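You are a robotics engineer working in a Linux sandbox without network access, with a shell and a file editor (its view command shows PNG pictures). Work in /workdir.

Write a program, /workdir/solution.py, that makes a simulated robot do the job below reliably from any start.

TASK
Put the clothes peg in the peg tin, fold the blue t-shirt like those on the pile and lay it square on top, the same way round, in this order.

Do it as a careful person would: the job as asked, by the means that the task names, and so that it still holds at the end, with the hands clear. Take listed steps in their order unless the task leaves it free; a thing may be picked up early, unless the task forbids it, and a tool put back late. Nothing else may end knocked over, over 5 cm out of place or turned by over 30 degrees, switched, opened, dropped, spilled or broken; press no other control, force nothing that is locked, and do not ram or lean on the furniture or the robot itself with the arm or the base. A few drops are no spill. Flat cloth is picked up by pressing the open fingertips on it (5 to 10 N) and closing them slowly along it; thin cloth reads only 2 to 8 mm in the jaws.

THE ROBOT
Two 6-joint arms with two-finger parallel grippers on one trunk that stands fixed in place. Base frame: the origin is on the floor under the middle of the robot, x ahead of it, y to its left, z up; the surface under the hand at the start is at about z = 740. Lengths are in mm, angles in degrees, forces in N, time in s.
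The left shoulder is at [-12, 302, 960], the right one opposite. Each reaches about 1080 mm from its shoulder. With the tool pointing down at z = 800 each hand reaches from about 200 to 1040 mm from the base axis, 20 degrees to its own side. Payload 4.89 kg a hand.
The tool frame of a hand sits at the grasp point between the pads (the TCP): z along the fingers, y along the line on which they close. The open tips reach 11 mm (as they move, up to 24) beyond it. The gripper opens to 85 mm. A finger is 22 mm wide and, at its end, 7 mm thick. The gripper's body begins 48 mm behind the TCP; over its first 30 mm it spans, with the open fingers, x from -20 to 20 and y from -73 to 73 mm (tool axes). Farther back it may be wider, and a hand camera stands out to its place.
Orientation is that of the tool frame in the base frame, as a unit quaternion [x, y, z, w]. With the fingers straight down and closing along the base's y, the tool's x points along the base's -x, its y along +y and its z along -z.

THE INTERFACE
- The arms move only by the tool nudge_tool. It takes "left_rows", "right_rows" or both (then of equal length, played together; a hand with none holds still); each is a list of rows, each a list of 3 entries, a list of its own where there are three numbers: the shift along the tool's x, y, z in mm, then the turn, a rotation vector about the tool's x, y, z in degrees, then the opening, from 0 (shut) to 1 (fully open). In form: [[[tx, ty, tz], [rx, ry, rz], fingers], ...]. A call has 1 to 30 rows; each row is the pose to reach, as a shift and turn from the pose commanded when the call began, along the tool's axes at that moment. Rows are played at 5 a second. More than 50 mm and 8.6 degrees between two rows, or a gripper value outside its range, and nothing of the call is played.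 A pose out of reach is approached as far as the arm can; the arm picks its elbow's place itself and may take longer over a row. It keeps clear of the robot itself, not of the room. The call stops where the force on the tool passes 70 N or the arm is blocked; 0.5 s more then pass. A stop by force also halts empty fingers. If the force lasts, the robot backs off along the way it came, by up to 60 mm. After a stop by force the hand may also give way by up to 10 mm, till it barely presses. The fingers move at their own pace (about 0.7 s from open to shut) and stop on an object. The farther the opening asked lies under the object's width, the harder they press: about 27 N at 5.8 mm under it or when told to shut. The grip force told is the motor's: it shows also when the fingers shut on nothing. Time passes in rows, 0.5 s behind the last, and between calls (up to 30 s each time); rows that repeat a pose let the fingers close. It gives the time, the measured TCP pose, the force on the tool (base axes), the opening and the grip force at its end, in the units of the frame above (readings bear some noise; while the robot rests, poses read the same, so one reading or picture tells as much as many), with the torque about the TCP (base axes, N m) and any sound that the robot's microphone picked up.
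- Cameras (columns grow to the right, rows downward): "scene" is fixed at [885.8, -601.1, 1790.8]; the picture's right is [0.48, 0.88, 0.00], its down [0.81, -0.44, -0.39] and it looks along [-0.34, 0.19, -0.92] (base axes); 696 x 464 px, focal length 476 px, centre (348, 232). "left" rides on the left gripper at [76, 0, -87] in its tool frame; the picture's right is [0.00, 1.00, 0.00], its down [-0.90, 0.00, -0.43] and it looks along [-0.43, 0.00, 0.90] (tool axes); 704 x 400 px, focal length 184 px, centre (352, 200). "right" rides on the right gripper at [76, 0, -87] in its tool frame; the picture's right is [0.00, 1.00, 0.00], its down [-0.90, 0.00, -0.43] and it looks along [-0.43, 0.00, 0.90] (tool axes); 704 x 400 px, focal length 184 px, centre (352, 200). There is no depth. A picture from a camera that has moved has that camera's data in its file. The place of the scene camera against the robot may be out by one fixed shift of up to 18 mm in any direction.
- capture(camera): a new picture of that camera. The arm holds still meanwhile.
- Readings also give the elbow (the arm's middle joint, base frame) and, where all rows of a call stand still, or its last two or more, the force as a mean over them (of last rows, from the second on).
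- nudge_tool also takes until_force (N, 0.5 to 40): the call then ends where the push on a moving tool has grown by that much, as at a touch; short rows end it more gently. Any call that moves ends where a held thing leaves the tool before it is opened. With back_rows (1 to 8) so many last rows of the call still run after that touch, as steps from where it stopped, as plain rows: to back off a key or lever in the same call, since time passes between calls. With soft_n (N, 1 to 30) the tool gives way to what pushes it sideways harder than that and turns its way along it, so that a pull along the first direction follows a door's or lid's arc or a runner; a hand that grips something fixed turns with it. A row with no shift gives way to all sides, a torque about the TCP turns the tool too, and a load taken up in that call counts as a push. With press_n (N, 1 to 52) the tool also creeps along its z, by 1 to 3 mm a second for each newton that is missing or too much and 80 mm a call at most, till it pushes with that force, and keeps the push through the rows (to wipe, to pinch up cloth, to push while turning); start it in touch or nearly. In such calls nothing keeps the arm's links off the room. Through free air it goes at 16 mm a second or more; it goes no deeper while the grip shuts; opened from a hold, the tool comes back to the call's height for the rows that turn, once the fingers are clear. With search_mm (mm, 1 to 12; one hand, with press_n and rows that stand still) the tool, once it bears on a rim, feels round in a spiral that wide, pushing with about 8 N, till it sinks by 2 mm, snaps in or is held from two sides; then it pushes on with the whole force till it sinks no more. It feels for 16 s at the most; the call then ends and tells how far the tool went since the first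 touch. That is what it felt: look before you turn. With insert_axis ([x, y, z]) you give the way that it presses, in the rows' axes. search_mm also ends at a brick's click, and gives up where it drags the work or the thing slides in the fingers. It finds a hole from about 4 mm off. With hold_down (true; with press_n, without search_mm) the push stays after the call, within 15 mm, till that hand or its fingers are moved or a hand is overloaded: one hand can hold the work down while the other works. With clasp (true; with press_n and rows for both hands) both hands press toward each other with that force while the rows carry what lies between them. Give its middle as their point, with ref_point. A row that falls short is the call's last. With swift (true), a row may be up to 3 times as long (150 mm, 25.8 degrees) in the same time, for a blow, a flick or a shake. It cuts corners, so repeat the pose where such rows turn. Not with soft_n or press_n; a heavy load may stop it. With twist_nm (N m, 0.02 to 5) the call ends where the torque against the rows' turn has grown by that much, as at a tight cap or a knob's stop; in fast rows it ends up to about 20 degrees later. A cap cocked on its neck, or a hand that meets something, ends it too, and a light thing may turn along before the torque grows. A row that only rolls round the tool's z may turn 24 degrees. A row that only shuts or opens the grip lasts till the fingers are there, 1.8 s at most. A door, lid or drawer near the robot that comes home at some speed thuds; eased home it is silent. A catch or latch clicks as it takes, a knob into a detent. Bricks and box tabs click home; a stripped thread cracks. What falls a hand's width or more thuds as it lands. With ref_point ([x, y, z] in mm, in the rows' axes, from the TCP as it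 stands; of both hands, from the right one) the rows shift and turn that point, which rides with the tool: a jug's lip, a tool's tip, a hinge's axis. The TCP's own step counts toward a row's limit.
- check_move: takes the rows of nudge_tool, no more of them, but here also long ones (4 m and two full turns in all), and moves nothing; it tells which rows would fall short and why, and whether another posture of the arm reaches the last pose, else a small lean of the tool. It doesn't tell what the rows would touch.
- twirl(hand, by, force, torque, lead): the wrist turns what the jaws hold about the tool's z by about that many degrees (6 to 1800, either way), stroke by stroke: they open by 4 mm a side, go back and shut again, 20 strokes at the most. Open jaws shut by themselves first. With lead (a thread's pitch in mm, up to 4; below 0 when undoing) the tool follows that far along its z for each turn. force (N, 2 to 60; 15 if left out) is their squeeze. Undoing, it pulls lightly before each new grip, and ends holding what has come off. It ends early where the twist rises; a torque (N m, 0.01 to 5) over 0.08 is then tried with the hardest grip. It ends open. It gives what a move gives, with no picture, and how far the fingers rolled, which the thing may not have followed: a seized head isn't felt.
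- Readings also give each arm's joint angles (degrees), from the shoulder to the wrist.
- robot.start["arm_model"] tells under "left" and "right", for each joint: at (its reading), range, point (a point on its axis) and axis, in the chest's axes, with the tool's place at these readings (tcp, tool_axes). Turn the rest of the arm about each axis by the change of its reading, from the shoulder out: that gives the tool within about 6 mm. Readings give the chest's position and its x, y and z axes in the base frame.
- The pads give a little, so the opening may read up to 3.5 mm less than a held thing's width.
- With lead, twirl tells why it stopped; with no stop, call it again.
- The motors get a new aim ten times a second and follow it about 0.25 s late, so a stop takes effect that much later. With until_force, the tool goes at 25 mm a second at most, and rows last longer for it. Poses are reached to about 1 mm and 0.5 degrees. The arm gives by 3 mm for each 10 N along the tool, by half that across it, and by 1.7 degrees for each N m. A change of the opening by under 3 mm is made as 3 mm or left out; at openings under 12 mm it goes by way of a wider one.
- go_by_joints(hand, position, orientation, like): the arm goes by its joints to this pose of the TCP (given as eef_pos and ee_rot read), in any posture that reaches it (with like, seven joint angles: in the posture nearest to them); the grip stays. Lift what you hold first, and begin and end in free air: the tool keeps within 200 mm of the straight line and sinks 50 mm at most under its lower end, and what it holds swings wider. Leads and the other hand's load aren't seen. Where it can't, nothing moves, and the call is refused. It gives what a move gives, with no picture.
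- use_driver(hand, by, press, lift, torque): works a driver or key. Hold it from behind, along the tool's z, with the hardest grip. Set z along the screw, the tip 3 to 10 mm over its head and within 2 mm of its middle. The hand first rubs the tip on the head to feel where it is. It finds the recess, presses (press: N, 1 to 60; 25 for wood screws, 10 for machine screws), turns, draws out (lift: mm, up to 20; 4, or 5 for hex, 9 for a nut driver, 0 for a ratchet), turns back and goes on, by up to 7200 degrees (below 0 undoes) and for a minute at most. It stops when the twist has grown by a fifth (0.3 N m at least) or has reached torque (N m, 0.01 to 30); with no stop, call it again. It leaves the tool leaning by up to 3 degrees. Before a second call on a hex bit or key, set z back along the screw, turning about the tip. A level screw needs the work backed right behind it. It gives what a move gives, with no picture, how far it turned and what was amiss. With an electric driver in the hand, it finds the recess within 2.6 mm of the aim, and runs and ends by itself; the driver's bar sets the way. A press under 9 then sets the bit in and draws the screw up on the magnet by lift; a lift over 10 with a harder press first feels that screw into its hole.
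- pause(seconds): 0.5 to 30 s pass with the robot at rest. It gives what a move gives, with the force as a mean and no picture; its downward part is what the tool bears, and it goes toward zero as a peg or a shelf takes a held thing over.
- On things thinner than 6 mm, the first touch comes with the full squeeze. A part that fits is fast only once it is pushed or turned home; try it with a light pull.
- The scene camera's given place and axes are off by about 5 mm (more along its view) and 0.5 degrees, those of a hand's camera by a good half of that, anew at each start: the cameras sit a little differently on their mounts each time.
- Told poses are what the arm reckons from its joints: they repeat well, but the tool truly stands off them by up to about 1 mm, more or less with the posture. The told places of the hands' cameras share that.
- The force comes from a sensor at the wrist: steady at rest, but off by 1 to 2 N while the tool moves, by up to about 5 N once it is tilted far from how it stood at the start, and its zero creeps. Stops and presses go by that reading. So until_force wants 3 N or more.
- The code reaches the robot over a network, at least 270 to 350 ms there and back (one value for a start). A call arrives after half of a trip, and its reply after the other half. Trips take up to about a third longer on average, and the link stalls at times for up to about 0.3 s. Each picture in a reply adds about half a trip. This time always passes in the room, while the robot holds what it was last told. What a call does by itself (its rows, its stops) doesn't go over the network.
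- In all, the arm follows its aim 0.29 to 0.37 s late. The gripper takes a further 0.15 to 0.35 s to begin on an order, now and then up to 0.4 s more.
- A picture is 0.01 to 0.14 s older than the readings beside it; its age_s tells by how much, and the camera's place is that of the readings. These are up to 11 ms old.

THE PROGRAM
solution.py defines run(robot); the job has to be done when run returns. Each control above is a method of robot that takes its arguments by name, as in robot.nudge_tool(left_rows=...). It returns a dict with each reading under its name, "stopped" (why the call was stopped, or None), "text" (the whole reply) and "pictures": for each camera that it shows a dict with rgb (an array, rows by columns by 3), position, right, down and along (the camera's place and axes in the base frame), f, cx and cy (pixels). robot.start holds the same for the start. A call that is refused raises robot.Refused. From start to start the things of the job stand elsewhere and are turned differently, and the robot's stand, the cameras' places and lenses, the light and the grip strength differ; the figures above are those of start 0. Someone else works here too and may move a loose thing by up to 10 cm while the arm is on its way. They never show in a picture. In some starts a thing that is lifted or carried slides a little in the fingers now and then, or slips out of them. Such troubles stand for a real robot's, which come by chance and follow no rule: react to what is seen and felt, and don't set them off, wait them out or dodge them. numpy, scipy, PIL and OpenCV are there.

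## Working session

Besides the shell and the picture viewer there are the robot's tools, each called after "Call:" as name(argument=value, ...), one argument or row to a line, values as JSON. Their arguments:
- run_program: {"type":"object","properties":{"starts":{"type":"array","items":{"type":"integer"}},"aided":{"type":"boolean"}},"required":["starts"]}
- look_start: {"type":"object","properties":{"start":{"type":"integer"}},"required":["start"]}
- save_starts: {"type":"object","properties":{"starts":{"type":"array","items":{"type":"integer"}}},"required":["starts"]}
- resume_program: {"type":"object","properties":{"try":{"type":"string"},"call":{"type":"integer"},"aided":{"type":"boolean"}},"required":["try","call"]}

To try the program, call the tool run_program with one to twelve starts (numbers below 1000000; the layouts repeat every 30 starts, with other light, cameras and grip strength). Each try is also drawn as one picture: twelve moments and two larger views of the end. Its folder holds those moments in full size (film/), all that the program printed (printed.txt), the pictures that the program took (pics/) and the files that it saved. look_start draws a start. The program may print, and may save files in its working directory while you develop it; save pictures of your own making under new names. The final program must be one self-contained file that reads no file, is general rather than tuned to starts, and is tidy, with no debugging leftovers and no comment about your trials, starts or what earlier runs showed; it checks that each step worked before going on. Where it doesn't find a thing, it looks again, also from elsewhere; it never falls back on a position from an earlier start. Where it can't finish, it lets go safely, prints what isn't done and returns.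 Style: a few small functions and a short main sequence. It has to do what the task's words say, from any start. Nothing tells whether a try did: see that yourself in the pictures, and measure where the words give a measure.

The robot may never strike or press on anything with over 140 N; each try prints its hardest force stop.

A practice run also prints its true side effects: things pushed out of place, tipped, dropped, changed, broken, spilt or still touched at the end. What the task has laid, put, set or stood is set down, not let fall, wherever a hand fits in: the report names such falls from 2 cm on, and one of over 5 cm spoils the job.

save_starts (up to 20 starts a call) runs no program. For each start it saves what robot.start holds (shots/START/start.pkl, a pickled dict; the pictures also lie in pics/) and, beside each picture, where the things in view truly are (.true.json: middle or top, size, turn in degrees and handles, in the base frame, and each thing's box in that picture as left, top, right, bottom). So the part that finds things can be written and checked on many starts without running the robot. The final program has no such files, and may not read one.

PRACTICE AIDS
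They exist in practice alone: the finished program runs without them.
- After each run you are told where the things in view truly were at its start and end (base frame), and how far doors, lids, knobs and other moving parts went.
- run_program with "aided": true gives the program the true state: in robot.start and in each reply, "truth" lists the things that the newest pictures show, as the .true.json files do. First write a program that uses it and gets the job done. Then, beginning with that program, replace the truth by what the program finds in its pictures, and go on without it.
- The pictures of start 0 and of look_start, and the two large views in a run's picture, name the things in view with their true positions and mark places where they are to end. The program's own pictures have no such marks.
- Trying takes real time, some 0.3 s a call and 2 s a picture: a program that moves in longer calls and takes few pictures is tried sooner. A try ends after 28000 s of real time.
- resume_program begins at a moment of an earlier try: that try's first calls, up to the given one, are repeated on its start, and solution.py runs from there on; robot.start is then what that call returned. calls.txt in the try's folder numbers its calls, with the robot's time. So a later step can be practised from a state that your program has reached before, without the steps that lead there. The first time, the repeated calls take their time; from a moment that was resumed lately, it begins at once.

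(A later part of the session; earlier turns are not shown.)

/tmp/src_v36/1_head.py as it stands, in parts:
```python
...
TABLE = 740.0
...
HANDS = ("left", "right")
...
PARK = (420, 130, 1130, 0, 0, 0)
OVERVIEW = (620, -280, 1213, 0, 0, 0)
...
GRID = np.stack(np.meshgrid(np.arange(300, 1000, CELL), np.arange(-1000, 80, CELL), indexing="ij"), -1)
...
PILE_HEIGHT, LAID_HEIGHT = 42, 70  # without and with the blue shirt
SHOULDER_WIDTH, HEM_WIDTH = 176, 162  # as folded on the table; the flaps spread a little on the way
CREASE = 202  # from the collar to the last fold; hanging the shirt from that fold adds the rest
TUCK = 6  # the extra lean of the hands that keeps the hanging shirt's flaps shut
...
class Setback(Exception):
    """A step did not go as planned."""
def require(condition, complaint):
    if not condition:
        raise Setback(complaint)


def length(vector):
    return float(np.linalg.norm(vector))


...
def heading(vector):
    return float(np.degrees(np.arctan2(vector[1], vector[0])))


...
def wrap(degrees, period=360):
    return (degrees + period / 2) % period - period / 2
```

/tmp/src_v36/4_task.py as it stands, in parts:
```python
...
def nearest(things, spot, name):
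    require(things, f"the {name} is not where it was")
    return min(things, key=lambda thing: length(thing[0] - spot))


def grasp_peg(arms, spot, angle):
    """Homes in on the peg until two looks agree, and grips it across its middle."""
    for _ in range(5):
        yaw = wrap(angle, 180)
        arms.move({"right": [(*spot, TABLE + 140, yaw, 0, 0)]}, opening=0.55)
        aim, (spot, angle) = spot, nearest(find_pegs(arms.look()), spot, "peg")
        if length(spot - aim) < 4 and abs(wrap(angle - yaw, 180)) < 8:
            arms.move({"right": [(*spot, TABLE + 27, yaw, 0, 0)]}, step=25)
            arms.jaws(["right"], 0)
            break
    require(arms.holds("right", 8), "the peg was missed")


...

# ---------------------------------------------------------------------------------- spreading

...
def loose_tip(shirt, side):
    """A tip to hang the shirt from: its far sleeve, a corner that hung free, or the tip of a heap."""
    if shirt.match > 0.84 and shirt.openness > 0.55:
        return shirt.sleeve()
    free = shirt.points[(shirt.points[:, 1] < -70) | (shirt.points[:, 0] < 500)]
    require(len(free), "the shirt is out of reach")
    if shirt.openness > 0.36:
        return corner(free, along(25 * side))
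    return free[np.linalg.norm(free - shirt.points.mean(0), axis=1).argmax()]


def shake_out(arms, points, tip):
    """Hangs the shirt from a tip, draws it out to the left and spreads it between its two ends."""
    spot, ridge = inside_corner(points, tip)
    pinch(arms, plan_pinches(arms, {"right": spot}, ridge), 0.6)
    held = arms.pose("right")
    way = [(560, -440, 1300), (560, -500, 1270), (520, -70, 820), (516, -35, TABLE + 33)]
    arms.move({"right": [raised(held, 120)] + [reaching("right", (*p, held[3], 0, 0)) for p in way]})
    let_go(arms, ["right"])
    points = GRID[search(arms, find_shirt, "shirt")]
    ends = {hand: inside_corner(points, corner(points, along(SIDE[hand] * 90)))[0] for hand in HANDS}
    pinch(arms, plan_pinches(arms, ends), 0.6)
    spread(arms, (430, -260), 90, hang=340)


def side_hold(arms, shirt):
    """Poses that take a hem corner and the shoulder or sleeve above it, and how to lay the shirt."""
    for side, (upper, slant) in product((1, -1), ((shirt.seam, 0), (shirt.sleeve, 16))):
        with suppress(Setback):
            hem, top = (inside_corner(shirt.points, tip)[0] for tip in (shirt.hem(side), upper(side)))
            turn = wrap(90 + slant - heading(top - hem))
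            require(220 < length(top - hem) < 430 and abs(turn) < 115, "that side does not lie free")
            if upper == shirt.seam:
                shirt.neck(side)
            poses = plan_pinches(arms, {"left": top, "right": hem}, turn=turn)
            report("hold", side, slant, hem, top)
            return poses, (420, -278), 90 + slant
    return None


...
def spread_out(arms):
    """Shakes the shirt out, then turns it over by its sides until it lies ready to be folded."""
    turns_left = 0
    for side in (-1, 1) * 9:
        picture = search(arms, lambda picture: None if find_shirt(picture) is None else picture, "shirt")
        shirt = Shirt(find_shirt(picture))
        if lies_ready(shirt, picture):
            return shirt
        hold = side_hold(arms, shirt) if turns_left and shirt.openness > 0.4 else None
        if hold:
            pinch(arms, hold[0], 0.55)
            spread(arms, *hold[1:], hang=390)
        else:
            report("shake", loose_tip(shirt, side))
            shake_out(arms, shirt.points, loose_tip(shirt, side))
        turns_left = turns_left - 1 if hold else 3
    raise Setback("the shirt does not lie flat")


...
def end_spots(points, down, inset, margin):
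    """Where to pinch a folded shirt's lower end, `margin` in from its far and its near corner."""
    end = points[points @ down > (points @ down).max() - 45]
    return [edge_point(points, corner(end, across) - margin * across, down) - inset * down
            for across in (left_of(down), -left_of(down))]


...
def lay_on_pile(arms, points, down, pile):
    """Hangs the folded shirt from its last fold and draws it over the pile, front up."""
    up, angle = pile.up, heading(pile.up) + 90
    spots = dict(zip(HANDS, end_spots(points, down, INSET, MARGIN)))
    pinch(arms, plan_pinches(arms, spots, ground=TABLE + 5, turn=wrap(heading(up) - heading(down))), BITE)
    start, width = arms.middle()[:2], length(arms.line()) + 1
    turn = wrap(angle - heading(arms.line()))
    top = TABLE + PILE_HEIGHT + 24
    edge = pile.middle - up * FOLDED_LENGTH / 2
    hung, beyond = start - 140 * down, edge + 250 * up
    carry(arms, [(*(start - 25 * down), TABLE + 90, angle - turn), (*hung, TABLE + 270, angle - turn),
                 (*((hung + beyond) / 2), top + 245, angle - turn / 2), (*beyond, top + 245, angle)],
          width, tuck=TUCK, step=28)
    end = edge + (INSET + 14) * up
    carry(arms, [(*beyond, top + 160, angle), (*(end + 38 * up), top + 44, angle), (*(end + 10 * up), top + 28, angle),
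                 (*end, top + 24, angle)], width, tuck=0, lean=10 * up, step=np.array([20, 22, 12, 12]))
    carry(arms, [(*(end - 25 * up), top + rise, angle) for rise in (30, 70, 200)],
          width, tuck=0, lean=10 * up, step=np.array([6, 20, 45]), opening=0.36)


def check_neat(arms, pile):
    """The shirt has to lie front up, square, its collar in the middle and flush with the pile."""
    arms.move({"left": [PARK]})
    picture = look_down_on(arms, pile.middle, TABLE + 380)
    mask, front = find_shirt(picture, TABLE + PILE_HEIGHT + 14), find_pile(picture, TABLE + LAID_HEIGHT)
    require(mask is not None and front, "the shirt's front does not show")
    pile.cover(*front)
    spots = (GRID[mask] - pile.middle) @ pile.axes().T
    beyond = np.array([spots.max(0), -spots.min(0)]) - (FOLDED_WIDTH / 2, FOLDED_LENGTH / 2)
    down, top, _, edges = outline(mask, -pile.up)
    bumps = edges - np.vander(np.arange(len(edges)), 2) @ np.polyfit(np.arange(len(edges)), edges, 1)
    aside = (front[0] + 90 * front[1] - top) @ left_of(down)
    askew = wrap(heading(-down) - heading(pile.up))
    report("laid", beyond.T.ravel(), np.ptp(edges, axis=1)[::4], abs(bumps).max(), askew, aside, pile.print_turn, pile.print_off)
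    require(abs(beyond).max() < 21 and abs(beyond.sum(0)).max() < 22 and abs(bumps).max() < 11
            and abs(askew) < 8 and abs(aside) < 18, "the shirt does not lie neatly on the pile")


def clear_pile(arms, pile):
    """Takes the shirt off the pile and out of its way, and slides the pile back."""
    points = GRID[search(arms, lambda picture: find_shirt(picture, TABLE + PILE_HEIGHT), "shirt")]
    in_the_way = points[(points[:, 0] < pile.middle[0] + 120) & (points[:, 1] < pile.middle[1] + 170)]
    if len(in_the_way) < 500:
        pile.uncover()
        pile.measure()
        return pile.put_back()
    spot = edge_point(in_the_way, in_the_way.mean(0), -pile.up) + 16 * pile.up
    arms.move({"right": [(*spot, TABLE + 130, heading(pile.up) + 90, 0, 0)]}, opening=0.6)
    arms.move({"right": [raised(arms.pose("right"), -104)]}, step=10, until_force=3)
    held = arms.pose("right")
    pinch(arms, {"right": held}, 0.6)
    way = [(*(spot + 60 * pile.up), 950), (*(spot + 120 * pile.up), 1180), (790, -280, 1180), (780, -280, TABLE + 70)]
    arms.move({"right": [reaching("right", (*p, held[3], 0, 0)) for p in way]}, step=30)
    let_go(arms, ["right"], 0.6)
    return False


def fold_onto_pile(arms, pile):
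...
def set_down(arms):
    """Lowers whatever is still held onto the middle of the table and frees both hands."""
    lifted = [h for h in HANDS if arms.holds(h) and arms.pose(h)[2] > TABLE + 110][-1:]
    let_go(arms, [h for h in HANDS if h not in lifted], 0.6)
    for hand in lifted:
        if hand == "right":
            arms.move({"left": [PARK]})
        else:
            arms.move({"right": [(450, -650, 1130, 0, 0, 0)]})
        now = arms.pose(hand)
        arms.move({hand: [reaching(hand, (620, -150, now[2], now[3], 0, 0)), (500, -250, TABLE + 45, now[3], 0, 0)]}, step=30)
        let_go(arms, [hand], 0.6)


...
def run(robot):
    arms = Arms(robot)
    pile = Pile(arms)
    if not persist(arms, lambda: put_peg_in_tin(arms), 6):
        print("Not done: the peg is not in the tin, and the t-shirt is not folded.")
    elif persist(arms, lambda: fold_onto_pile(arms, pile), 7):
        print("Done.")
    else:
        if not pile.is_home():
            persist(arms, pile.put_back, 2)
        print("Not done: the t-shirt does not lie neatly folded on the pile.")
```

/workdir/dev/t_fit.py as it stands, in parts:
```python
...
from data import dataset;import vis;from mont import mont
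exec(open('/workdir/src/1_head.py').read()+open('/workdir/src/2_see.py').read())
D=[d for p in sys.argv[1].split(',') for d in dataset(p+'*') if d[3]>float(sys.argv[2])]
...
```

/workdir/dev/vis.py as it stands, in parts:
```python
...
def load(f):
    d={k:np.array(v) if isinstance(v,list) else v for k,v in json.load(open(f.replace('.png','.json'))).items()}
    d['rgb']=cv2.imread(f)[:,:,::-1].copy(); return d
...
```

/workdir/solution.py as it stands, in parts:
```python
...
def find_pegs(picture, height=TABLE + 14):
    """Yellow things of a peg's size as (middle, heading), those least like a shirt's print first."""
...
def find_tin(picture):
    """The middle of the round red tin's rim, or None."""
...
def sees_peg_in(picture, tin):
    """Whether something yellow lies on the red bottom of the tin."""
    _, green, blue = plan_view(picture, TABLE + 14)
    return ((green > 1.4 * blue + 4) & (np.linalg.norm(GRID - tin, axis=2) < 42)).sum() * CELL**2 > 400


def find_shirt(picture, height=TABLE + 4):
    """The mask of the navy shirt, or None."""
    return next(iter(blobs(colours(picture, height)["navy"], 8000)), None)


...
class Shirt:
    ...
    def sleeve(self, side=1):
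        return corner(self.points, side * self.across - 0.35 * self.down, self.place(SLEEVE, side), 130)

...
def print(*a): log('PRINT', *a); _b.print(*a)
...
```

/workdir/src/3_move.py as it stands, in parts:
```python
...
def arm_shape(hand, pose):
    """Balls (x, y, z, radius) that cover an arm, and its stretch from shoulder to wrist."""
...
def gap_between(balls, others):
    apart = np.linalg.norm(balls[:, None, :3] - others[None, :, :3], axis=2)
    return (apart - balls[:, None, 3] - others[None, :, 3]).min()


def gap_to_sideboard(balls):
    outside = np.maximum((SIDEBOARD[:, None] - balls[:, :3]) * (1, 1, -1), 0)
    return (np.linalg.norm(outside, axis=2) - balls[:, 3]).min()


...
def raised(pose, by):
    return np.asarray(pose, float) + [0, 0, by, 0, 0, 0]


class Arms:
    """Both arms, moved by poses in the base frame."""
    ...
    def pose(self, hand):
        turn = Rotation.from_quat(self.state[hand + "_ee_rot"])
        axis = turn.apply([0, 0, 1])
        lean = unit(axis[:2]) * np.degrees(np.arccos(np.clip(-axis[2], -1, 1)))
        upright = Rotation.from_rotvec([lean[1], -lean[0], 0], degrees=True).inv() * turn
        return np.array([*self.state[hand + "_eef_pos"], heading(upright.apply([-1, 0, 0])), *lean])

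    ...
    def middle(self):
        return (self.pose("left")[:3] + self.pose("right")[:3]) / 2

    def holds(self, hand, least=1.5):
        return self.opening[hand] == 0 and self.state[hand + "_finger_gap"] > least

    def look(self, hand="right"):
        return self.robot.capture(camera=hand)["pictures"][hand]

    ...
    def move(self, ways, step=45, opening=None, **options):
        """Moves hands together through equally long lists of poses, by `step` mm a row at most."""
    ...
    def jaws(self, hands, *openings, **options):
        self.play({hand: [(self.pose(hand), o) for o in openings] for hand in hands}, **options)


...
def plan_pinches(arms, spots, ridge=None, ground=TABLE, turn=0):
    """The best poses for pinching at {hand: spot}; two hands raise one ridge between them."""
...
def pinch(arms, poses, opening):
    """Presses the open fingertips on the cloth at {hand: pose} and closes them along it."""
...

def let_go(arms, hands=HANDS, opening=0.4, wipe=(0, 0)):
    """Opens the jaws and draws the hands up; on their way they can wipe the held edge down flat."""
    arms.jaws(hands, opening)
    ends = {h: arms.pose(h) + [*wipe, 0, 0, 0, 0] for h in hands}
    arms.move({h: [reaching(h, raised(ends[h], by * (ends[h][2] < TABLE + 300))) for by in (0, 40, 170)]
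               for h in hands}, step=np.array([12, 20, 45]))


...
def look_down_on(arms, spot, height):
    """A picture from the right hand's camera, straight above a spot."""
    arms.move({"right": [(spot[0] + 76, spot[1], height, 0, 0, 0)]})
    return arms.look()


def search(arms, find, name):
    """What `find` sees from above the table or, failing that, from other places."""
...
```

```bash
cd /workdir; grep -h -B3 -A1 "peg.*left the tool" runs/036_start{39,46,48}/log.txt | cut -c1-130 | grep -v " cap "; echo; grep -h -B5 "peg was missed" runs/036_start{38,46}/log.txt | cut -c1-130 | grep -v " cap "; sed -n 1,30p runs/036_start48/log.txt | grep -v " cap " | cut -c1-100
```

```text
#10 [24 t=17] grasp_peg<put_peg_in_tin r [543, -90, 768, -69, 0, 0] F[0, 0, 0] g47.3/0 gap188/76 
#11 [27 t=19] grasp_peg<put_peg_in_tin r [543, -90, 768, -69, 0, 0] F[0, 0, 0] g17.7/27 gap188/76 
#12 [33 t=24] put_peg_in_tin<persist r [750, -447, 811, -21, 0, 0] F[0, 0, 0] g0.0/22 gap493/262 stopped in row 19 (right hand): t
PRINT Setback: stopped in row 19 (right hand): the held thing left the tool; the commanded pose is now the measured one
--
#27 [58 t=51] grasp_peg<put_peg_in_tin r [618, -95, 767, 72, 0, 0] F[0, 0, 0] g46.8/0 gap215/108 
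#28 [61 t=54] grasp_peg<put_peg_in_tin r [619, -95, 767, 72, 0, 0] F[1, 0, 0] g17.3/41 gap215/108 
#29 [67 t=57] put_peg_in_tin<persist r [753, -351, 809, 32, 0, 0] F[0, 0, 0] g0.0/33 gap423/262 stopped in row 14 (right hand): th
PRINT Setback: stopped in row 14 (right hand): the held thing left the tool; the commanded pose is now the measured one
--
#12 [23 t=20] grasp_peg<put_peg_in_tin r [520, -121, 767, -86, 0, 0] F[1, 0, 0] g47.4/0 gap202/96 
#13 [24 t=22] grasp_peg<put_peg_in_tin r [520, -121, 767, -86, 0, 0] F[1, 0, 0] g17.0/28 gap202/95 
#14 [35 t=28] put_peg_in_tin<persist r [744, -569, 909, 0, 0, 0] F[1, 0, 0] g17.0/28 gap541/263 
#15 [38 t=30] look_down_on<put_peg_in_tin r [782, -718, 911, 0, 0, 0] F[0, 0, 0] g0.0/21 gap591/263 stopped in row 4 (right hand):
PRINT Setback: stopped in row 4 (right hand): the held thing left the tool; the commanded pose is now the measured one

#8 [19 t=18] grasp_peg<put_peg_in_tin r [546, -57, 879, 87, 0, 0] F[0, 0, 0] g47.1/0 gap108/92 
#10 [23 t=21] grasp_peg<put_peg_in_tin r [548, -54, 768, 87, 0, 0] F[1, 0, 0] g47.1/0 gap168/75 
#11 [24 t=23] grasp_peg<put_peg_in_tin r [548, -54, 768, 87, 0, 0] F[1, 1, 0] g0.0/18 gap169/76 
PRINT Setback: the peg was missed
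--
#10 [20 t=21] grasp_peg<put_peg_in_tin r [539, -72, 880, 81, 0, 0] F[0, 0, 0] g47.2/0 gap119/109 
#12 [23 t=23] grasp_peg<put_peg_in_tin r [537, -73, 767, 81, 0, 0] F[0, 0, 0] g47.2/0 gap176/96 
#13 [24 t=25] grasp_peg<put_peg_in_tin r [537, -73, 767, 81, 0, 0] F[0, 0, 0] g0.0/31 gap176/97 
PRINT Setback: the peg was missed
#1 [2 t=4] overview<search l [420, 130, 1130, 0, 0, 0] F[0, 0, 0] g85.1/0 r [620, -280, 1213, 0, 0, 
#3 [8 t=8] look_down_on<put_peg_in_tin r [782, -720, 990, 0, 0, 0] F[0, 0, 1] g85.1/0 gap586/262 
#5 [13 t=12] overview<search l [420, 130, 1130, 0, 0, 0] F[0, -1, 0] g85.1/0 r [620, -279, 1212, 0, 
#8 [19 t=16] grasp_peg<put_peg_in_tin r [516, -121, 881, -87, 0, 0] F[0, -1, 0] g47.4/0 gap152/116 
#10 [21 t=18] grasp_peg<put_peg_in_tin r [521, -121, 880, -86, 0, 0] F[0, -1, 0] g47.4/0 gap154/113 
#12 [23 t=20] grasp_peg<put_peg_in_tin r [520, -121, 767, -86, 0, 0] F[1, 0, 0] g47.4/0 gap202/96 
#13 [24 t=22] grasp_peg<put_peg_in_tin r [520, -121, 767, -86, 0, 0] F[1, 0, 0] g17.0/28 gap202/95 
#14 [35 t=28] put_peg_in_tin<persist r [744, -569, 909, 0, 0, 0] F[1, 0, 0] g17.0/28 gap541/263 
#15 [38 t=30] look_down_on<put_peg_in_tin r [782, -718, 911, 0, 0, 0] F[0, 0, 0] g0.0/21 gap591/263 
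PRINT Setback: stopped in row 4 (right hand): the held thing left the tool; the commanded pose is no
#16 [39 t=31] let_go<set_down l [420, 130, 1130, 0, 0, 0] F[0, 0, 0] g51.1/0 r [782, -719, 911, 0, 0
#17 [42 t=34] let_go<set_down l [420, 130, 1300, 0, 0, 0] F[0, 0, -1] g51.1/0 r [782, -719, 1080, 0,
#18 [46 t=37] overview<search l [420, 131, 1130, 0, 0, 0] F[0, 0, 0] g85.1/0 r [620, -280, 1215, 0, 
#20 [52 t=41] look_down_on<put_peg_in_tin r [784, -716, 987, 0, 0, 0] F[0, 0, 0] g84.7/0 gap586/263 
#22 [57 t=45] overview<search l [420, 130, 1130, 0, 0, 0] F[0, 0, 0] g85.1/0 r [618, -281, 1212, 0, 
#25 [62 t=49] grasp_peg<put_peg_in_tin r [801, -676, 880, 13, 0, 0] F[0, 0, 0] g46.6/0 gap576/263 
#27 [66 t=51] grasp_peg<put_peg_in_tin r [804, -682, 880, 12, 0, 0] F[0, 0, 0] g46.6/0 gap578/262 
#29 [71 t=54] grasp_peg<put_peg_in_tin r [805, -682, 768, 12, 0, 0] F[0, 0, 1] g46.6/0 gap589/262 
```

```bash
cd /workdir; python - <<'E'
def rep(a,b):
    global s
    assert s.count(a)==1,a
    s=s.replace(a,b)
p='src/1_head.py';s=open(p).read()
rep("= 176, 162  #","= 180, 166  #");rep("CREASE = 202","CREASE = 206")
open(p,'w').write(s)

p='src/4_task.py';s=open(p).read()
a=s.index("def grasp_peg");b=s.index("# ---------------------------------------------------------------------------------- spreading")
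s=s[:a]+'''def feel_down(arms, spot, yaw, height):
    """Lowers the right hand to a height over the table; says whether nothing was in its way."""
    arms.move({"right": [(*spot, TABLE + 95, yaw, 0, 0)]}, step=25)
    arms.move({"right": [(*spot, TABLE + height, yaw, 0, 0)]}, step=5, until_force=4)
    return arms.pose("right")[2] < TABLE + height + 12


def grasp_peg(arms, spot, angle):
    """Homes in on the peg until two looks agree, and grips it across its middle."""
    for _ in range(5):
        yaw = wrap(angle, 180)
        arms.move({"right": [(*spot, TABLE + 140, yaw, 0, 0)]}, opening=0.55)
        aim, (spot, angle) = spot, nearest(find_pegs(arms.look()), spot, "peg")
        if length(spot - aim) < 4 and abs(wrap(angle - yaw, 180)) < 8:
            require(feel_down(arms, spot, yaw, 27), "something is in the way to the peg")
            arms.jaws(["right"], 0)
            break
    require(arms.holds("right", 8), "the peg was missed")


def look_into_tin(arms, tin, height=250):
    """Homes in on the tin from above; gives its middle and whether the peg lies in it."""
    for _ in range(4):
        picture = look_down_on(arms, tin, TABLE + height)
        found = find_tin(picture)
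        if found is None:
            height += 80
        elif length(found - tin) < 20:
            return found, sees_peg_in(picture, found)
        else:
            tin = found
    raise Setback("the tin is not where it was")


def put_peg_in_tin(arms):
    tin, done = look_into_tin(arms, search(arms, find_tin, "tin"))
    if done:
        return True
    spot, angle = search(arms, lambda picture: next(iter(find_pegs(picture)), None), "peg")
    heap = find_shirt(arms.look())
    lane = max(spot[0], 700 if heap is None else GRID[heap][:, 0].max() + 90)
    grasp_peg(arms, spot, angle)
    held = arms.pose("right")
    way = [(lane, held[1], TABLE + 70, held[3], 0, 0), (lane, tin[1] + 190, TABLE + 70, 0, 0, 0)]
    way = way if held[1] > tin[1] + 190 else [raised(held, 70)]
    arms.move({"right": [raised(held, 40), *way, raised(way[-1], 60)]}, step=35)
    for _ in range(3):
        tin = look_into_tin(arms, tin, 150)[0]
        require(arms.holds("right", 8), "the peg slipped")
        if feel_down(arms, tin, 0, 30):
            let_go(arms, ["right"])
            return look_into_tin(arms, tin)[1]
        arms.move({"right": [raised(arms.pose("right"), 70)]})
    raise Setback("the peg catches on the tin")


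'''+s[b:]
rep("""    if shirt.match > 0.84 and shirt.openness > 0.55:
        return shirt.sleeve()
""","""    with suppress(Setback):
        if shirt.match > 0.84 and shirt.openness > 0.55:
            return shirt.sleeve()
""")
rep("""    pinch(arms, plan_pinches(arms, ends), 0.6)
""","""    pinch(arms, plan_pinches(arms, ends), 0.6)
    tighten(arms)
""")
rep("(-1, 1) * 9","(-1, 1) * 7")
rep("end_spots(points, down, INSET, MARGIN)","end_spots(points, down, 11, 22)")
rep("heading(down))), BITE)","heading(down))), 0.58)")
rep("end = edge + (INSET + 14) * up","end = edge + 31 * up")
rep("def check_neat(arms, pile):","def check_neat(arms, pile, slack=0):")
rep("""    require(abs(beyond).max() < 21 and abs(beyond.sum(0)).max() < 22 and abs(bumps).max() < 11
            and abs(askew) < 8 and abs(aside) < 18, "the shirt does not lie neatly on the pile")""",
"""    faults = np.array([abs(beyond).max(), abs(beyond.sum(0)).max(), abs(bumps).max(), abs(aside), abs(askew)])
    require(all(faults < np.array([20, 20, 10, 19, 7]) + slack), "the shirt does not lie neatly on the pile")""")
rep("""    check_neat(arms, pile)
    return True""","""    check_neat(arms, pile, slack=4)
    return True""")
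rep("""    way = [(*(spot + 60 * pile.up), 950), (*(spot + 120 * pile.up), 1180), (790, -280, 1180), (780, -280, TABLE + 70)]
""","""    way = [(*(spot + 60 * pile.up), 950), (*(spot + 120 * pile.up), 1200), (600, -400, 1200),
           (770, -280, 1180), (750, -280, TABLE + 70)]
""")
rep("(620, -150, now[2], now[3], 0, 0)), (500, -250, TABLE + 45, now[3], 0, 0)]}, step=30)","(620, -220, now[2], now[3], 0, 0)),\n                          (510, -150, TABLE + 45, now[3], 0, 0)]}, step=30)")
rep("fold_onto_pile(arms, pile), 7)","fold_onto_pile(arms, pile), 8)")
open(p,'w').write(s)

p='src/3_move.py';s=open(p).read()
rep('''def let_go(''','''def tighten(arms):
    """Grips again where a thick wad of cloth has left the jaws slack."""
    for _ in range(2):
        slack = [hand for hand in HANDS if arms.state[hand + "_gripper_force"] < 9]
        if slack:
            arms.jaws(slack, 0.14, 0, 0, press_n=7)


def let_go(''')
open(p,'w').write(s)
E
cat > dev/final.sh <<'E'
#!/bin/bash
cd /workdir; cat src/[1-4]_*.py | grep -vE '^\s*report\(' > solution.py; python -c "import ast;ast.parse(open('solution.py').read())"; wc -l solution.py; grep -nE "report|truth|INSET|BITE|MARGIN" solution.py; awk 'length>120' solution.py
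E
chmod +x dev/final.sh; dev/final.sh; cat dev/dry.py | head -40
python - <<'E'
import sys,glob,pickle,numpy as np
exec(open('/workdir/solution.py').read())
res=[]
for f in glob.glob('/workdir/shots/*/start.pkl'):
    class R: start=pickle.load(open(f,'rb'))
    a=Arms(R);l,r=a.pose('left'),a.pose('right');g=[];sb=[]
    for t in np.linspace(0,1,12):
        A=arm_shape('left',l+t*(np.array(PARK)-l))[0];B=arm_shape('right',r+t*(np.array(OVERVIEW)-r))[0]
        g.append(gap_between(A,B));sb.append(min(gap_to_sideboard(A),gap_to_sideboard(B)))
    res.append((min(g),min(sb),*l,*r))
res=np.array(res);np.set_printoptions(suppress=True,linewidth=150);print(res.min(0).round());print(res.max(0).round())
E
```

```text
859 solution.py
    fits = cv2.matchTemplate(cv2.remap(ink, cells[..., 1], cells[..., 0], cv2.INTER_LINEAR), stamp, cv2.TM_CCOEFF_NORMED)
"""dry run of the steps on recorded pictures"""
import sys,os,inspect,glob,traceback;sys.path.insert(0,'/workdir/dev')
import vis,mock
os.makedirs('/tmp/dry',exist_ok=True);os.chdir('/tmp/dry');open('log.txt','w')
exec(open('/workdir/solution.py').read())
R='/workdir/runs/'
def test(name,pics,f,mirror=False):
    log('=====',name)
    m=mock.Mock(18);q=list(pics)
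    def cap(camera):
        p=vis.load(R+(q.pop(0) if len(q)>1 else q[0]))
        if mirror:
            M=np.array([1,-1,1]);p['position']=p['position']*M+[0,-480,0];p['along']=p['along']*M;p['down']=p['down']*M;p['right']=-p['right']*M;p['rgb']=p['rgb'][:,::-1].copy()
        return {'pictures':{camera:p}}
    m.capture=cap
    arms=Arms(_Spy(m))
    try: log('->',f(arms))
    except Exception: log(traceback.format_exc()[-500:])
if __name__=='__main__':
    test('peg',['008_start18/pics/013_right.png','../shots/18/pics/000_right.png','../shots/18/pics/000_left.png']+['../shots/18/pics/000_left.png']*3+['008_start18/pics/013_right.png'],put_peg_in_tin)
    test('heap',['008_start18/pics/013_right.png','008_start18/pics/020_left.png'],lambda a:tend_shirt(a,[]))
    test('side',['009_start18/pics/033_right.png'],lambda a:tend_shirt(a,[]))
    P=['009_start18/pics/060_right.png','014_start18/pics/073_right.png','014_start18/pics/082_right.png','014_start18/pics/093_right.png','008_start18/pics/013_right.png','008_start18/pics/013_right.png','016_start18/pics/108_right.png','016_start18/pics/108_right.png','016_start18/pics/121_right.png']
    test('fold',P,lambda a:tend_shirt(a,[]))
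    test('fold mirrored',P[:3],lambda a:tend_shirt(a,[]),True)
    test('lay mirrored',P[3:4],lambda a:lay_on_pile(a,along(-90),np.array([490,-440]),along(0)),True)
[ 220.  113.  381.  -93. 1005.   -0.   -0.   -0.  137. -906. 1004.   -0.   -0.   -0.]
[ 314.  262.  608.   -0. 1115.    0.    0.    0.  556. -428. 1114.    0.    0.    0.]
```

```bash
cd /workdir; wc -l solution.py src/*; cat src/1_head.py; cat src/2_see.py
```

```text
  859 solution.py
   73 src/1_head.py
  189 src/2_see.py
  201 src/3_move.py
  405 src/4_task.py
   35 src/9_dev.py
 1762 total
"""Puts the clothes peg in its tin, then folds the blue t-shirt and lays it on the pile.

The shirt is spread out in the air, folded on the table and set down with both hands. The left
arm cannot reach the pile, so the pile is slid within its reach and then back to its place.

Lengths are in mm and angles in degrees, in the base frame. A pose is (x, y, z, yaw, lean x,
lean y): at yaw 0 the jaws close along y, and the lean tilts the fingers from straight down.
"""
from contextlib import suppress
from itertools import product

import cv2
import numpy as np
from scipy.spatial.transform import Rotation

TABLE = 740.0
SIDEBOARD = np.array([(590, 58, 902), (750, 110, 1120)])  # top corners of it and of its things
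HANDS = ("left", "right")
SIDE = {"left": 1, "right": -1}
SHOULDER = {"left": np.array([60.0, 420.0, 960.0]), "right": np.array([60.0, -420.0, 960.0])}
YAW_RANGE = {"left": (-150, 100), "right": (-110, 125)}
REACH = 800  # from shoulder to wrist
PARK = (420, 130, 1130, 0, 0, 0)
OVERVIEW = (620, -280, 1213, 0, 0, 0)

CELL = 2.0
GRID = np.stack(np.meshgrid(np.arange(300, 1000, CELL), np.arange(-1000, 80, CELL), indexing="ij"), -1)
FINGER_ROW = 228  # below this row a hand camera sees its own fingers

# Half of the flat shirt, as (across from its middle, down from its neck points).
NECK, SEAM, SLEEVE, HEM = (54, 0), (141, 55), (243, 135), (151, 428)
HALF_SHIRT = np.array([(0, 13), NECK, SEAM, SLEEVE, (190, 195), (150, 190), HEM])
FOLDED_WIDTH, FOLDED_LENGTH = 188, 228
PILE_HEIGHT, LAID_HEIGHT = 42, 70  # without and with the blue shirt
SHOULDER_WIDTH, HEM_WIDTH = 180, 166  # as folded on the table; the flaps spread a little on the way
CREASE = 206  # from the collar to the last fold; hanging the shirt from that fold adds the rest
TUCK = 6  # the extra lean of the hands that keeps the hanging shirt's flaps shut
# The sails and hull printed on a folded shirt, as (to the left, toward the collar) from its middle.
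BOAT = ([(4, 7), (51, -65), (3, -65)], [(-2, -8), (-2, -65), (-45, -65)],
        [(52, -68), (-52, -68), (-38, -86), (38, -86)])


class Setback(Exception):
    """A step did not go as planned."""


def require(condition, complaint):
    if not condition:
        raise Setback(complaint)


def length(vector):
    return float(np.linalg.norm(vector))


def unit(vector):
    return np.asarray(vector, float) / (length(vector) + 1e-9)


def heading(vector):
    return float(np.degrees(np.arctan2(vector[1], vector[0])))


def along(degrees):
    return np.array([np.cos(np.radians(degrees)), np.sin(np.radians(degrees))])


def left_of(vector):
    return np.array([-vector[1], vector[0]])


def wrap(degrees, period=360):
    return (degrees + period / 2) % period - period / 2


# ---------------------------------------------------------------------------------- seeing

def plan_view(picture, height):
    """The red, green and blue of a picture at the GRID's points on a level plane."""
    rays = np.dstack([GRID, np.full(GRID.shape[:2], height)]) - picture["position"]
    scale = picture["f"] / np.maximum(rays @ picture["along"], 1)
    columns = picture["cx"] - 0.5 + scale * (rays @ picture["right"])
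    rows = picture["cy"] - 0.5 + scale * (rays @ picture["down"])
    rgb = np.asarray(picture["rgb"], np.float32)[:FINGER_ROW]
    plan = cv2.remap(rgb, columns.astype(np.float32), rows.astype(np.float32), cv2.INTER_LINEAR)
    return cv2.GaussianBlur(plan, (0, 0), 1).transpose(2, 0, 1)


def blobs(mask, least=100):
    """The mask's connected patches of at least that area, largest first, their holes filled."""
    borders = cv2.findContours(mask.astype(np.uint8), cv2.RETR_EXTERNAL, cv2.CHAIN_APPROX_SIMPLE)[0]
    borders = [b for b in borders if cv2.contourArea(b) * CELL**2 >= least]
    return [cv2.fillPoly(np.zeros(mask.shape, np.uint8), [b], 1) > 0
            for b in sorted(borders, key=cv2.contourArea, reverse=True)]


def colours(picture, height):
    """Masks of what is navy, yellow and red on the blue table."""
    red, green, blue = plan_view(picture, height)
    bluish = (blue - red > 0.2 * (blue + 8)) & (blue > 22)
    require(bluish.sum() > 1000, "the table is not in view")
    table = cv2.fillConvexPoly(np.zeros(red.shape, np.uint8),
                               cv2.convexHull(cv2.findNonZero(blobs(bluish)[0].astype(np.uint8))), 1) > 0
    hue = (green - red) / np.maximum(blue - red, 1)
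    navy = bluish & (hue < 0.62 * np.percentile(hue[bluish], 70))
    navy = cv2.morphologyEx(navy.astype(np.uint8), cv2.MORPH_OPEN, np.ones((3, 3))) > 0
    return {"navy": navy & table,
            "yellow": table & (green > 1.12 * blue + 4) & (red > 1.05 * blue) & (green > 0.66 * red),
            "red": table & (red > 1.25 * green + 4) & (red > 1.15 * blue) & (green < 1.5 * blue + 20)}


def long_axis(points):
    """The direction in which points spread most, with their length and width."""
    spreads, directions = np.linalg.eigh(np.cov(points.T))
    return directions[:, 1], *np.sqrt(12 * spreads[::-1])


def find_sails(picture, height):
    return [GRID[b].mean(0) for b in blobs(colours(picture, height)["red"], 400) if b.sum() * CELL**2 < 2500]


def match_boat(ink, sail, angle):
    """How well the printed boat fits round its red sail at that heading, and its shirt's middle."""
    axes = np.array([left_of(along(angle)), along(angle)])
    spots = sail + (np.dstack(np.meshgrid(np.arange(-55, 91), np.arange(-54, 76)))) @ axes
    cells = np.float32((spots - GRID[0, 0]) / CELL)
    stamp = np.zeros((110, 126), np.float32)
    for shape in BOAT:
        cv2.fillConvexPoly(stamp, np.int32(shape) + (63, 92), 1)
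    fits = cv2.matchTemplate(cv2.remap(ink, cells[..., 1], cells[..., 0], cv2.INTER_LINEAR), stamp, cv2.TM_CCOEFF_NORMED)
    _, fit, _, (column, row) = cv2.minMaxLoc(fits)
    return fit, angle, spots[row + 92, column + 63]


def find_pile(picture, height=TABLE + PILE_HEIGHT):
    """The middle of the pile and the way to its collar, from the print on its top shirt."""
    red, _, blue = plan_view(picture, height)
    ink = np.minimum((red + 4) / (blue + 4), 1)
    for sail in sorted(find_sails(picture, height), key=lambda sail: sail[1]):
        rough = max(match_boat(ink, sail, angle)[:2] for angle in range(0, 360, 6))[1]
        fit, angle, middle = max(match_boat(ink, sail, rough + turn) for turn in np.arange(-4, 4.1, 0.5))
        if fit > 0.62:
            return middle, along(angle)
    return None


def find_pegs(picture, height=TABLE + 14):
    """Yellow things of a peg's size as (middle, heading), those least like a shirt's print first."""
    masks = colours(picture, height)
    sails = find_sails(picture, height)
    shirt = np.any(blobs(masks["navy"], 8000) + [np.zeros_like(masks["navy"])], axis=0)
    to_shirt = cv2.distanceTransform(np.uint8(~shirt), cv2.DIST_L2, 3)
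    pegs = []
    yellow = cv2.morphologyEx(masks["yellow"].astype(np.uint8), cv2.MORPH_CLOSE, np.ones((5, 5)))
    for blob in sorted(blobs(yellow, 300), key=lambda b: -to_shirt[b].min()):
        points = GRID[blob]
        axis, size, width = long_axis(points)
        ends = np.percentile(points @ axis, (1, 99))
        middle = points.mean(0) + axis * (ends.mean() - points.mean(0) @ axis)
        printed = shirt[blob].mean() > 0.5 or any(length(middle - sail) < 65 for sail in sails)
        if 45 < size < 90 and width < 36 and not printed:
            pegs.append((middle, heading(axis)))
    return pegs


def find_tin(picture):
    """The middle of the round red tin's rim, or None."""
    for blob in blobs(colours(picture, TABLE + 50)["red"], 4000):
        middle, radius = cv2.minEnclosingCircle(GRID[blob].astype(np.float32))
        if 40 < radius < 90:
            return np.array(middle)
    return None


def sees_peg_in(picture, tin):
    """Whether something yellow lies on the red bottom of the tin."""
    _, green, blue = plan_view(picture, TABLE + 14)
    return ((green > 1.4 * blue + 4) & (np.linalg.norm(GRID - tin, axis=2) < 42)).sum() * CELL**2 > 400


def find_shirt(picture, height=TABLE + 4):
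    """The mask of the navy shirt, or None."""
    return next(iter(blobs(colours(picture, height)["navy"], 8000)), None)


def corner(points, direction, near=None, within=60):
    """The point that lies farthest in a direction, of those near a place if one is given."""
    if near is not None:
        points = points[np.linalg.norm(points - near, axis=1) < within]
    require(len(points), "the shirt's outline is not where it should be")
    return points[np.argmax(points @ direction)]


def inside_corner(points, tip, depth=18):
    """Where to pinch a corner of the cloth, and the heading of the ridge to raise there."""
    inward = unit(points[np.linalg.norm(points - tip, axis=1) < 45].mean(0) - tip)
    return tip + depth * inward, heading(inward)


def edge_point(points, start, direction):
    """Where a line from `start` leaves the cloth."""
    on_line = points[abs((points - start) @ left_of(direction)) < 4]
    return start + direction * ((corner(on_line, direction) - start) @ direction)


def outline(mask, down):
    """A folded shirt's axis from collar to hem, its collar end, length and side edges."""
    require(mask is not None, "the shirt is not to be seen")
    points = GRID[cv2.morphologyEx(np.uint8(mask), cv2.MORPH_CLOSE, np.ones((25, 1))) > 0]
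    for _ in range(2):
        depth, offset = points @ down, points @ left_of(down)
        rows = np.arange(depth.min() + 50, depth.max() - 42, 6)
        require(len(rows) > 8, "the shirt is bunched up")
        edges = np.array([np.percentile(offset[abs(depth - row) < 3], (0, 100)) for row in rows])
        slope, middle = np.polyfit(rows - depth.min(), edges.mean(1), 1)
        top, down = depth.min() * down + middle * left_of(down), unit(down + slope * left_of(down))
    return down, top, np.ptp(depth), edges - edges.mean()


class Shirt:
    """The shirt's pattern fitted to its outline.

    Cloth turned over at the near edge is left out, and pleats may shorten the pattern.
    """

    def __init__(self, mask):
        self.points = GRID[mask]
        spread = self.points - self.points.mean(0)
        self.outward = min((along(a) for a in range(145, 216)), key=lambda n: (spread @ n).max())
        self.near_edge = np.percentile(self.points @ self.outward, 99.5)
        weights = np.where(mask, 1, np.where(GRID @ self.outward < self.near_edge - 10, -1, -0.1))
        weights = np.pad(weights[::2, ::2], 120, constant_values=-0.1).astype(np.float32)
        pattern = np.vstack([HALF_SHIRT, HALF_SHIRT[::-1] * (-1, 1)])
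        best = -np.inf
        for angle, stretch in product(range(0, 360, 3), (1, 0.92, 0.84)):
            down = along(angle)
            cells = (pattern - (0, 210)) @ np.array([left_of(down), stretch * down]) / (2 * CELL) + 70
            stamp = cv2.fillPoly(np.zeros((141, 141), np.float32), [np.int32(cells[:, ::-1].round())], 1)
            _, score, _, place = cv2.minMaxLoc(cv2.matchTemplate(weights, stamp, cv2.TM_CCORR))
            if score > best:
                best, self.down, self.stretch = score, down, stretch
                self.origin = GRID[0, 0] + (np.array(place[::-1]) - 50) * 2 * CELL - 210 * stretch * down
        self.match = best / mask[::2, ::2].sum()
        self.openness = mask.sum() * CELL**2 / cv2.contourArea(np.float32(pattern))
        self.across = left_of(self.down) * (1 if left_of(self.down) @ self.outward < 0 else -1)

    def place(self, spot, side=1):
        return self.origin + side * spot[0] * self.across + spot[1] * self.stretch * self.down

    def hem(self, side=1):
        return corner(self.points, side * self.across + self.down, self.place(HEM, side), 80)

    def sleeve(self, side=1):
        return corner(self.points, side * self.across - 0.35 * self.down, self.place(SLEEVE, side), 130)

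    def seam(self, side=1):
        return edge_point(self.points, self.place((SEAM[0] - 8, SEAM[1]), side), -self.down)

    def neck(self, side=1):
        found = corner(self.points, 0.15 * side * self.across - self.down, self.place(NECK, side), 45)
        require((found - self.origin) @ self.down < 24, "the collar is turned over")
        return found
```

```bash
cd /workdir; cat src/3_move.py; cat dev/final.sh
```

```text
# ---------------------------------------------------------------------------------- moving

def rotation(pose):
    lean = Rotation.from_rotvec([pose[5], -pose[4], 0], degrees=True)
    return lean * Rotation.from_euler("z", pose[3], degrees=True) * Rotation.from_quat([0, 1, 0, 0])


def arm_shape(hand, pose):
    """Balls (x, y, z, radius) that cover an arm, and its stretch from shoulder to wrist."""
    camera_side, closing, axis = rotation(pose).as_matrix().T
    tcp = np.asarray(pose[:3], float)
    wrist3 = tcp - 242 * axis
    out = (wrist3 - SHOULDER[hand])[:2]
    ahead = along(heading(out) + SIDE[hand] * np.degrees(np.arcsin(min(1, 127 / length(out)))))
    across = np.append(left_of(ahead), 0)
    wrist2 = wrist3 - 100 * unit(np.cross(axis, across))
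    wrist1 = wrist2 + 127 * SIDE[hand] * across
    stretch = length(wrist1 - SHOULDER[hand])
    rise = np.arcsin((wrist1 - SHOULDER[hand])[2] / stretch)
    rise += np.arccos(min(1, (stretch**2 + 425**2 - 392**2) / (2 * 425 * stretch)))
    elbow = SHOULDER[hand] + 425 * np.append(np.cos(rise) * ahead, np.sin(rise))
    chain = [(*tcp, 22), (*(tcp - 70 * axis), 38), (*(tcp - 140 * axis), 45),
             (*(tcp - 262 * axis), 55), (*wrist2, 60), (*wrist1, 55), (*elbow, 60)]
    links = [np.linspace(a, b, 5) for a, b in zip(chain, chain[1:])]
    knuckles = [(*(tcp + side * 45 * closing - 62 * axis), 24) for side in (-1, 1)]
    return np.vstack(links + knuckles + [(*(tcp + 76 * camera_side - 92 * axis), 32)]), stretch


def gap_between(balls, others):
    apart = np.linalg.norm(balls[:, None, :3] - others[None, :, :3], axis=2)
    return (apart - balls[:, None, 3] - others[None, :, 3]).min()


def gap_to_sideboard(balls):
    outside = np.maximum((SIDEBOARD[:, None] - balls[:, :3]) * (1, 1, -1), 0)
    return (np.linalg.norm(outside, axis=2) - balls[:, 3]).min()


def reaching(hand, pose):
    """The pose, leaning away from its shoulder as far as the arm needs to get there."""
    pose = np.array(pose, float)
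    while arm_shape(hand, pose)[1] > REACH - 15 and length(pose[4:]) < 55:
        pose[4:] += 2 * unit(pose[:2] - SHOULDER[hand][:2])
    return pose


def raised(pose, by):
    return np.asarray(pose, float) + [0, 0, by, 0, 0, 0]


class Arms:
    """Both arms, moved by poses in the base frame."""

    def __init__(self, robot):
        self.robot = robot
        self.state = robot.start
        self.opening = {hand: 1 for hand in HANDS}

    def pose(self, hand):
        turn = Rotation.from_quat(self.state[hand + "_ee_rot"])
        axis = turn.apply([0, 0, 1])
        lean = unit(axis[:2]) * np.degrees(np.arccos(np.clip(-axis[2], -1, 1)))
        upright = Rotation.from_rotvec([lean[1], -lean[0], 0], degrees=True).inv() * turn
        return np.array([*self.state[hand + "_eef_pos"], heading(upright.apply([-1, 0, 0])), *lean])

    def line(self):
        """The level line from the right hand to the left."""
        return self.pose("left")[:2] - self.pose("right")[:2]

    def middle(self):
        return (self.pose("left")[:3] + self.pose("right")[:3]) / 2

    def holds(self, hand, least=1.5):
        return self.opening[hand] == 0 and self.state[hand + "_finger_gap"] > least

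    def look(self, hand="right"):
        return self.robot.capture(camera=hand)["pictures"][hand]

    def play(self, paths, **options):
        """Plays equally long lists of (pose, opening); a stop that was not asked for is a setback."""
        for first in range(0, max(map(len, paths.values())), 30):
            rows = {}
            for hand, path in paths.items():
                now = self.pose(hand)
                back = rotation(now).inv()
                rows[hand + "_rows"] = [[back.apply(pose[:3] - now[:3]).tolist(),
                                         (back * rotation(pose)).as_rotvec(degrees=True).tolist(),
                                         float(opening)] for pose, opening in path[first:first + 30]]
            self.state = self.robot.nudge_tool(**rows, **options)
            self.opening.update({hand: rows[hand + "_rows"][-1][2] for hand in paths})
            if "as much as was asked" in (self.state["stopped"] or ""):
                return
            require(not self.state["stopped"], self.state["stopped"])
            for hand, path in paths.items():
                short = length((self.pose(hand) - path[:first + 30][-1][0])[:3])
                require(short < 15 or "press_n" in options, f"the {hand} hand fell short")

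    def move(self, ways, step=45, opening=None, **options):
        """Moves hands together through equally long lists of poses, by `step` mm a row at most."""
        ways = {hand: np.vstack([self.pose(hand), way]) for hand, way in ways.items()}
        legs = np.diff(list(ways.values()), axis=1)
        counts = np.maximum(np.linalg.norm(legs[..., :3], axis=2) / step,
                            np.linalg.norm(legs[..., 3:], axis=2) / 7.5).max(0).astype(int) + 1
        self.play({hand: [(pose, self.opening[hand] if opening is None else opening)
                          for a, b, count in zip(way, way[1:], counts)
                          for pose in np.linspace(a, b, count + 1)[1:]]
                   for hand, way in ways.items()}, **options)

    def jaws(self, hands, *openings, **options):
        self.play({hand: [(self.pose(hand), o) for o in openings] for hand in hands}, **options)


def pinch_choices(hand, spot, ridge, ground, turn):
    """Reachable (cost, pose, balls) for a pinch that raises a ridge along about that heading."""
    low, high = YAW_RANGE[hand]
    choices = []
    for off in (0, -20, 20, -45, 45, 90):
        for yaw in wrap(ridge + off, 180) + np.array([-180, 0, 180]):
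            for lean in (0, -10, 10, -17, 17, -25, 25, -34, 34) if low <= yaw <= high else ():
                pose = np.array([*spot, ground + 26 + abs(lean) / 8, yaw, *(lean * along(yaw))])
                balls, stretch = arm_shape(hand, pose)
                if max(stretch, arm_shape(hand, raised(pose, 60))[1]) < REACH and gap_to_sideboard(balls) > 15:
                    overturn = max(0, low - yaw - turn, yaw + turn - high)
                    choices.append((3 * abs(off) + lean**2 / 25 + overturn + abs(yaw) / 20, pose, balls))
    return choices


def plan_pinches(arms, spots, ridge=None, ground=TABLE, turn=0):
    """The best poses for pinching at {hand: spot}; two hands raise one ridge between them."""
    ridge = heading(spots["left"] - spots["right"]) if ridge is None else ridge
    choices = [pinch_choices(hand, spots[hand], ridge, ground, turn) if hand in spots
               else [(0, None, arm_shape(hand, arms.pose(hand))[0])] for hand in HANDS]
    pairs = sorted(((a, b) for a in choices[0] for b in choices[1]), key=lambda p: p[0][0] + p[1][0])
    pair = next((p for p in pairs if gap_between(p[0][2], p[1][2]) > 35), None)
    require(pair, "the cloth is out of reach")
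    return {hand: choice[1] for hand, choice in zip(HANDS, pair) if hand in spots}


def pinch(arms, poses, opening):
    """Presses the open fingertips on the cloth at {hand: pose} and closes them along it."""
    arms.move({h: [reaching(h, raised(p, 170)), raised(p, 50), p] for h, p in poses.items()},
              step=np.array([45, 45, 20]), opening=opening)
    arms.jaws(poses, opening, opening / 2, 0, 0, press_n=7)
    for hand in poses:
        require(arms.holds(hand), f"the {hand} hand caught no cloth")


def tighten(arms):
    """Grips again where a thick wad of cloth has left the jaws slack."""
    for _ in range(2):
        slack = [hand for hand in HANDS if arms.state[hand + "_gripper_force"] < 9]
        if slack:
            arms.jaws(slack, 0.14, 0, 0, press_n=7)


def let_go(arms, hands=HANDS, opening=0.4, wipe=(0, 0)):
    """Opens the jaws and draws the hands up; on their way they can wipe the held edge down flat."""
    arms.jaws(hands, opening)
    ends = {h: arms.pose(h) + [*wipe, 0, 0, 0, 0] for h in hands}
    arms.move({h: [reaching(h, raised(ends[h], by * (ends[h][2] < TABLE + 300))) for by in (0, 40, 170)]
               for h in hands}, step=np.array([12, 20, 45]))


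def carry(arms, way, width, tuck=None, lean=(0, 0), **options):
    """Takes both hands, `width` apart, through (x, y, z, heading of their line) for their middle.

    The hands stand upright or, with `tuck`, lean toward each other by that much more than now.
    """
    ways = {}
    for hand in HANDS:
        require(arms.holds(hand), f"the cloth slipped from the {hand} hand")
        ways[hand] = []
        inward = 0 if tuck is None else max(5, -SIDE[hand] * arms.pose(hand)[4:] @ unit(arms.line())) + tuck
        for x, y, z, angle in way:
            yaw = np.clip(arms.pose(hand)[3] + wrap(angle - heading(arms.line())), *YAW_RANGE[hand])
            outward = SIDE[hand] * along(angle)
            ways[hand].append(reaching(hand, (*((x, y) + outward * width / 2), z, yaw, *(lean - inward * outward))))
    arms.move(ways, **options)


def overview(arms):
    arms.move({"left": [PARK], "right": [OVERVIEW]}, opening=1)
    return arms.look()


def look_down_on(arms, spot, height):
    """A picture from the right hand's camera, straight above a spot."""
    arms.move({"right": [(spot[0] + 76, spot[1], height, 0, 0, 0)]})
    return arms.look()


def search(arms, find, name):
    """What `find` sees from above the table or, failing that, from other places."""
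    found = find(overview(arms))
    for spot in ((500, -600), (700, -150), (700, -750), (450, -150)):
        if found is None:
            found = find(look_down_on(arms, spot, 1150))
    require(found is not None, f"the {name} is not to be seen")
    return found
#!/bin/bash
cd /workdir; cat src/[1-4]_*.py | grep -vE '^\s*report\(' > solution.py; python -c "import ast;ast.parse(open('solution.py').read())"; wc -l solution.py; grep -nE "report|truth|INSET|BITE|MARGIN" solution.py; awk 'length>120' solution.py
```

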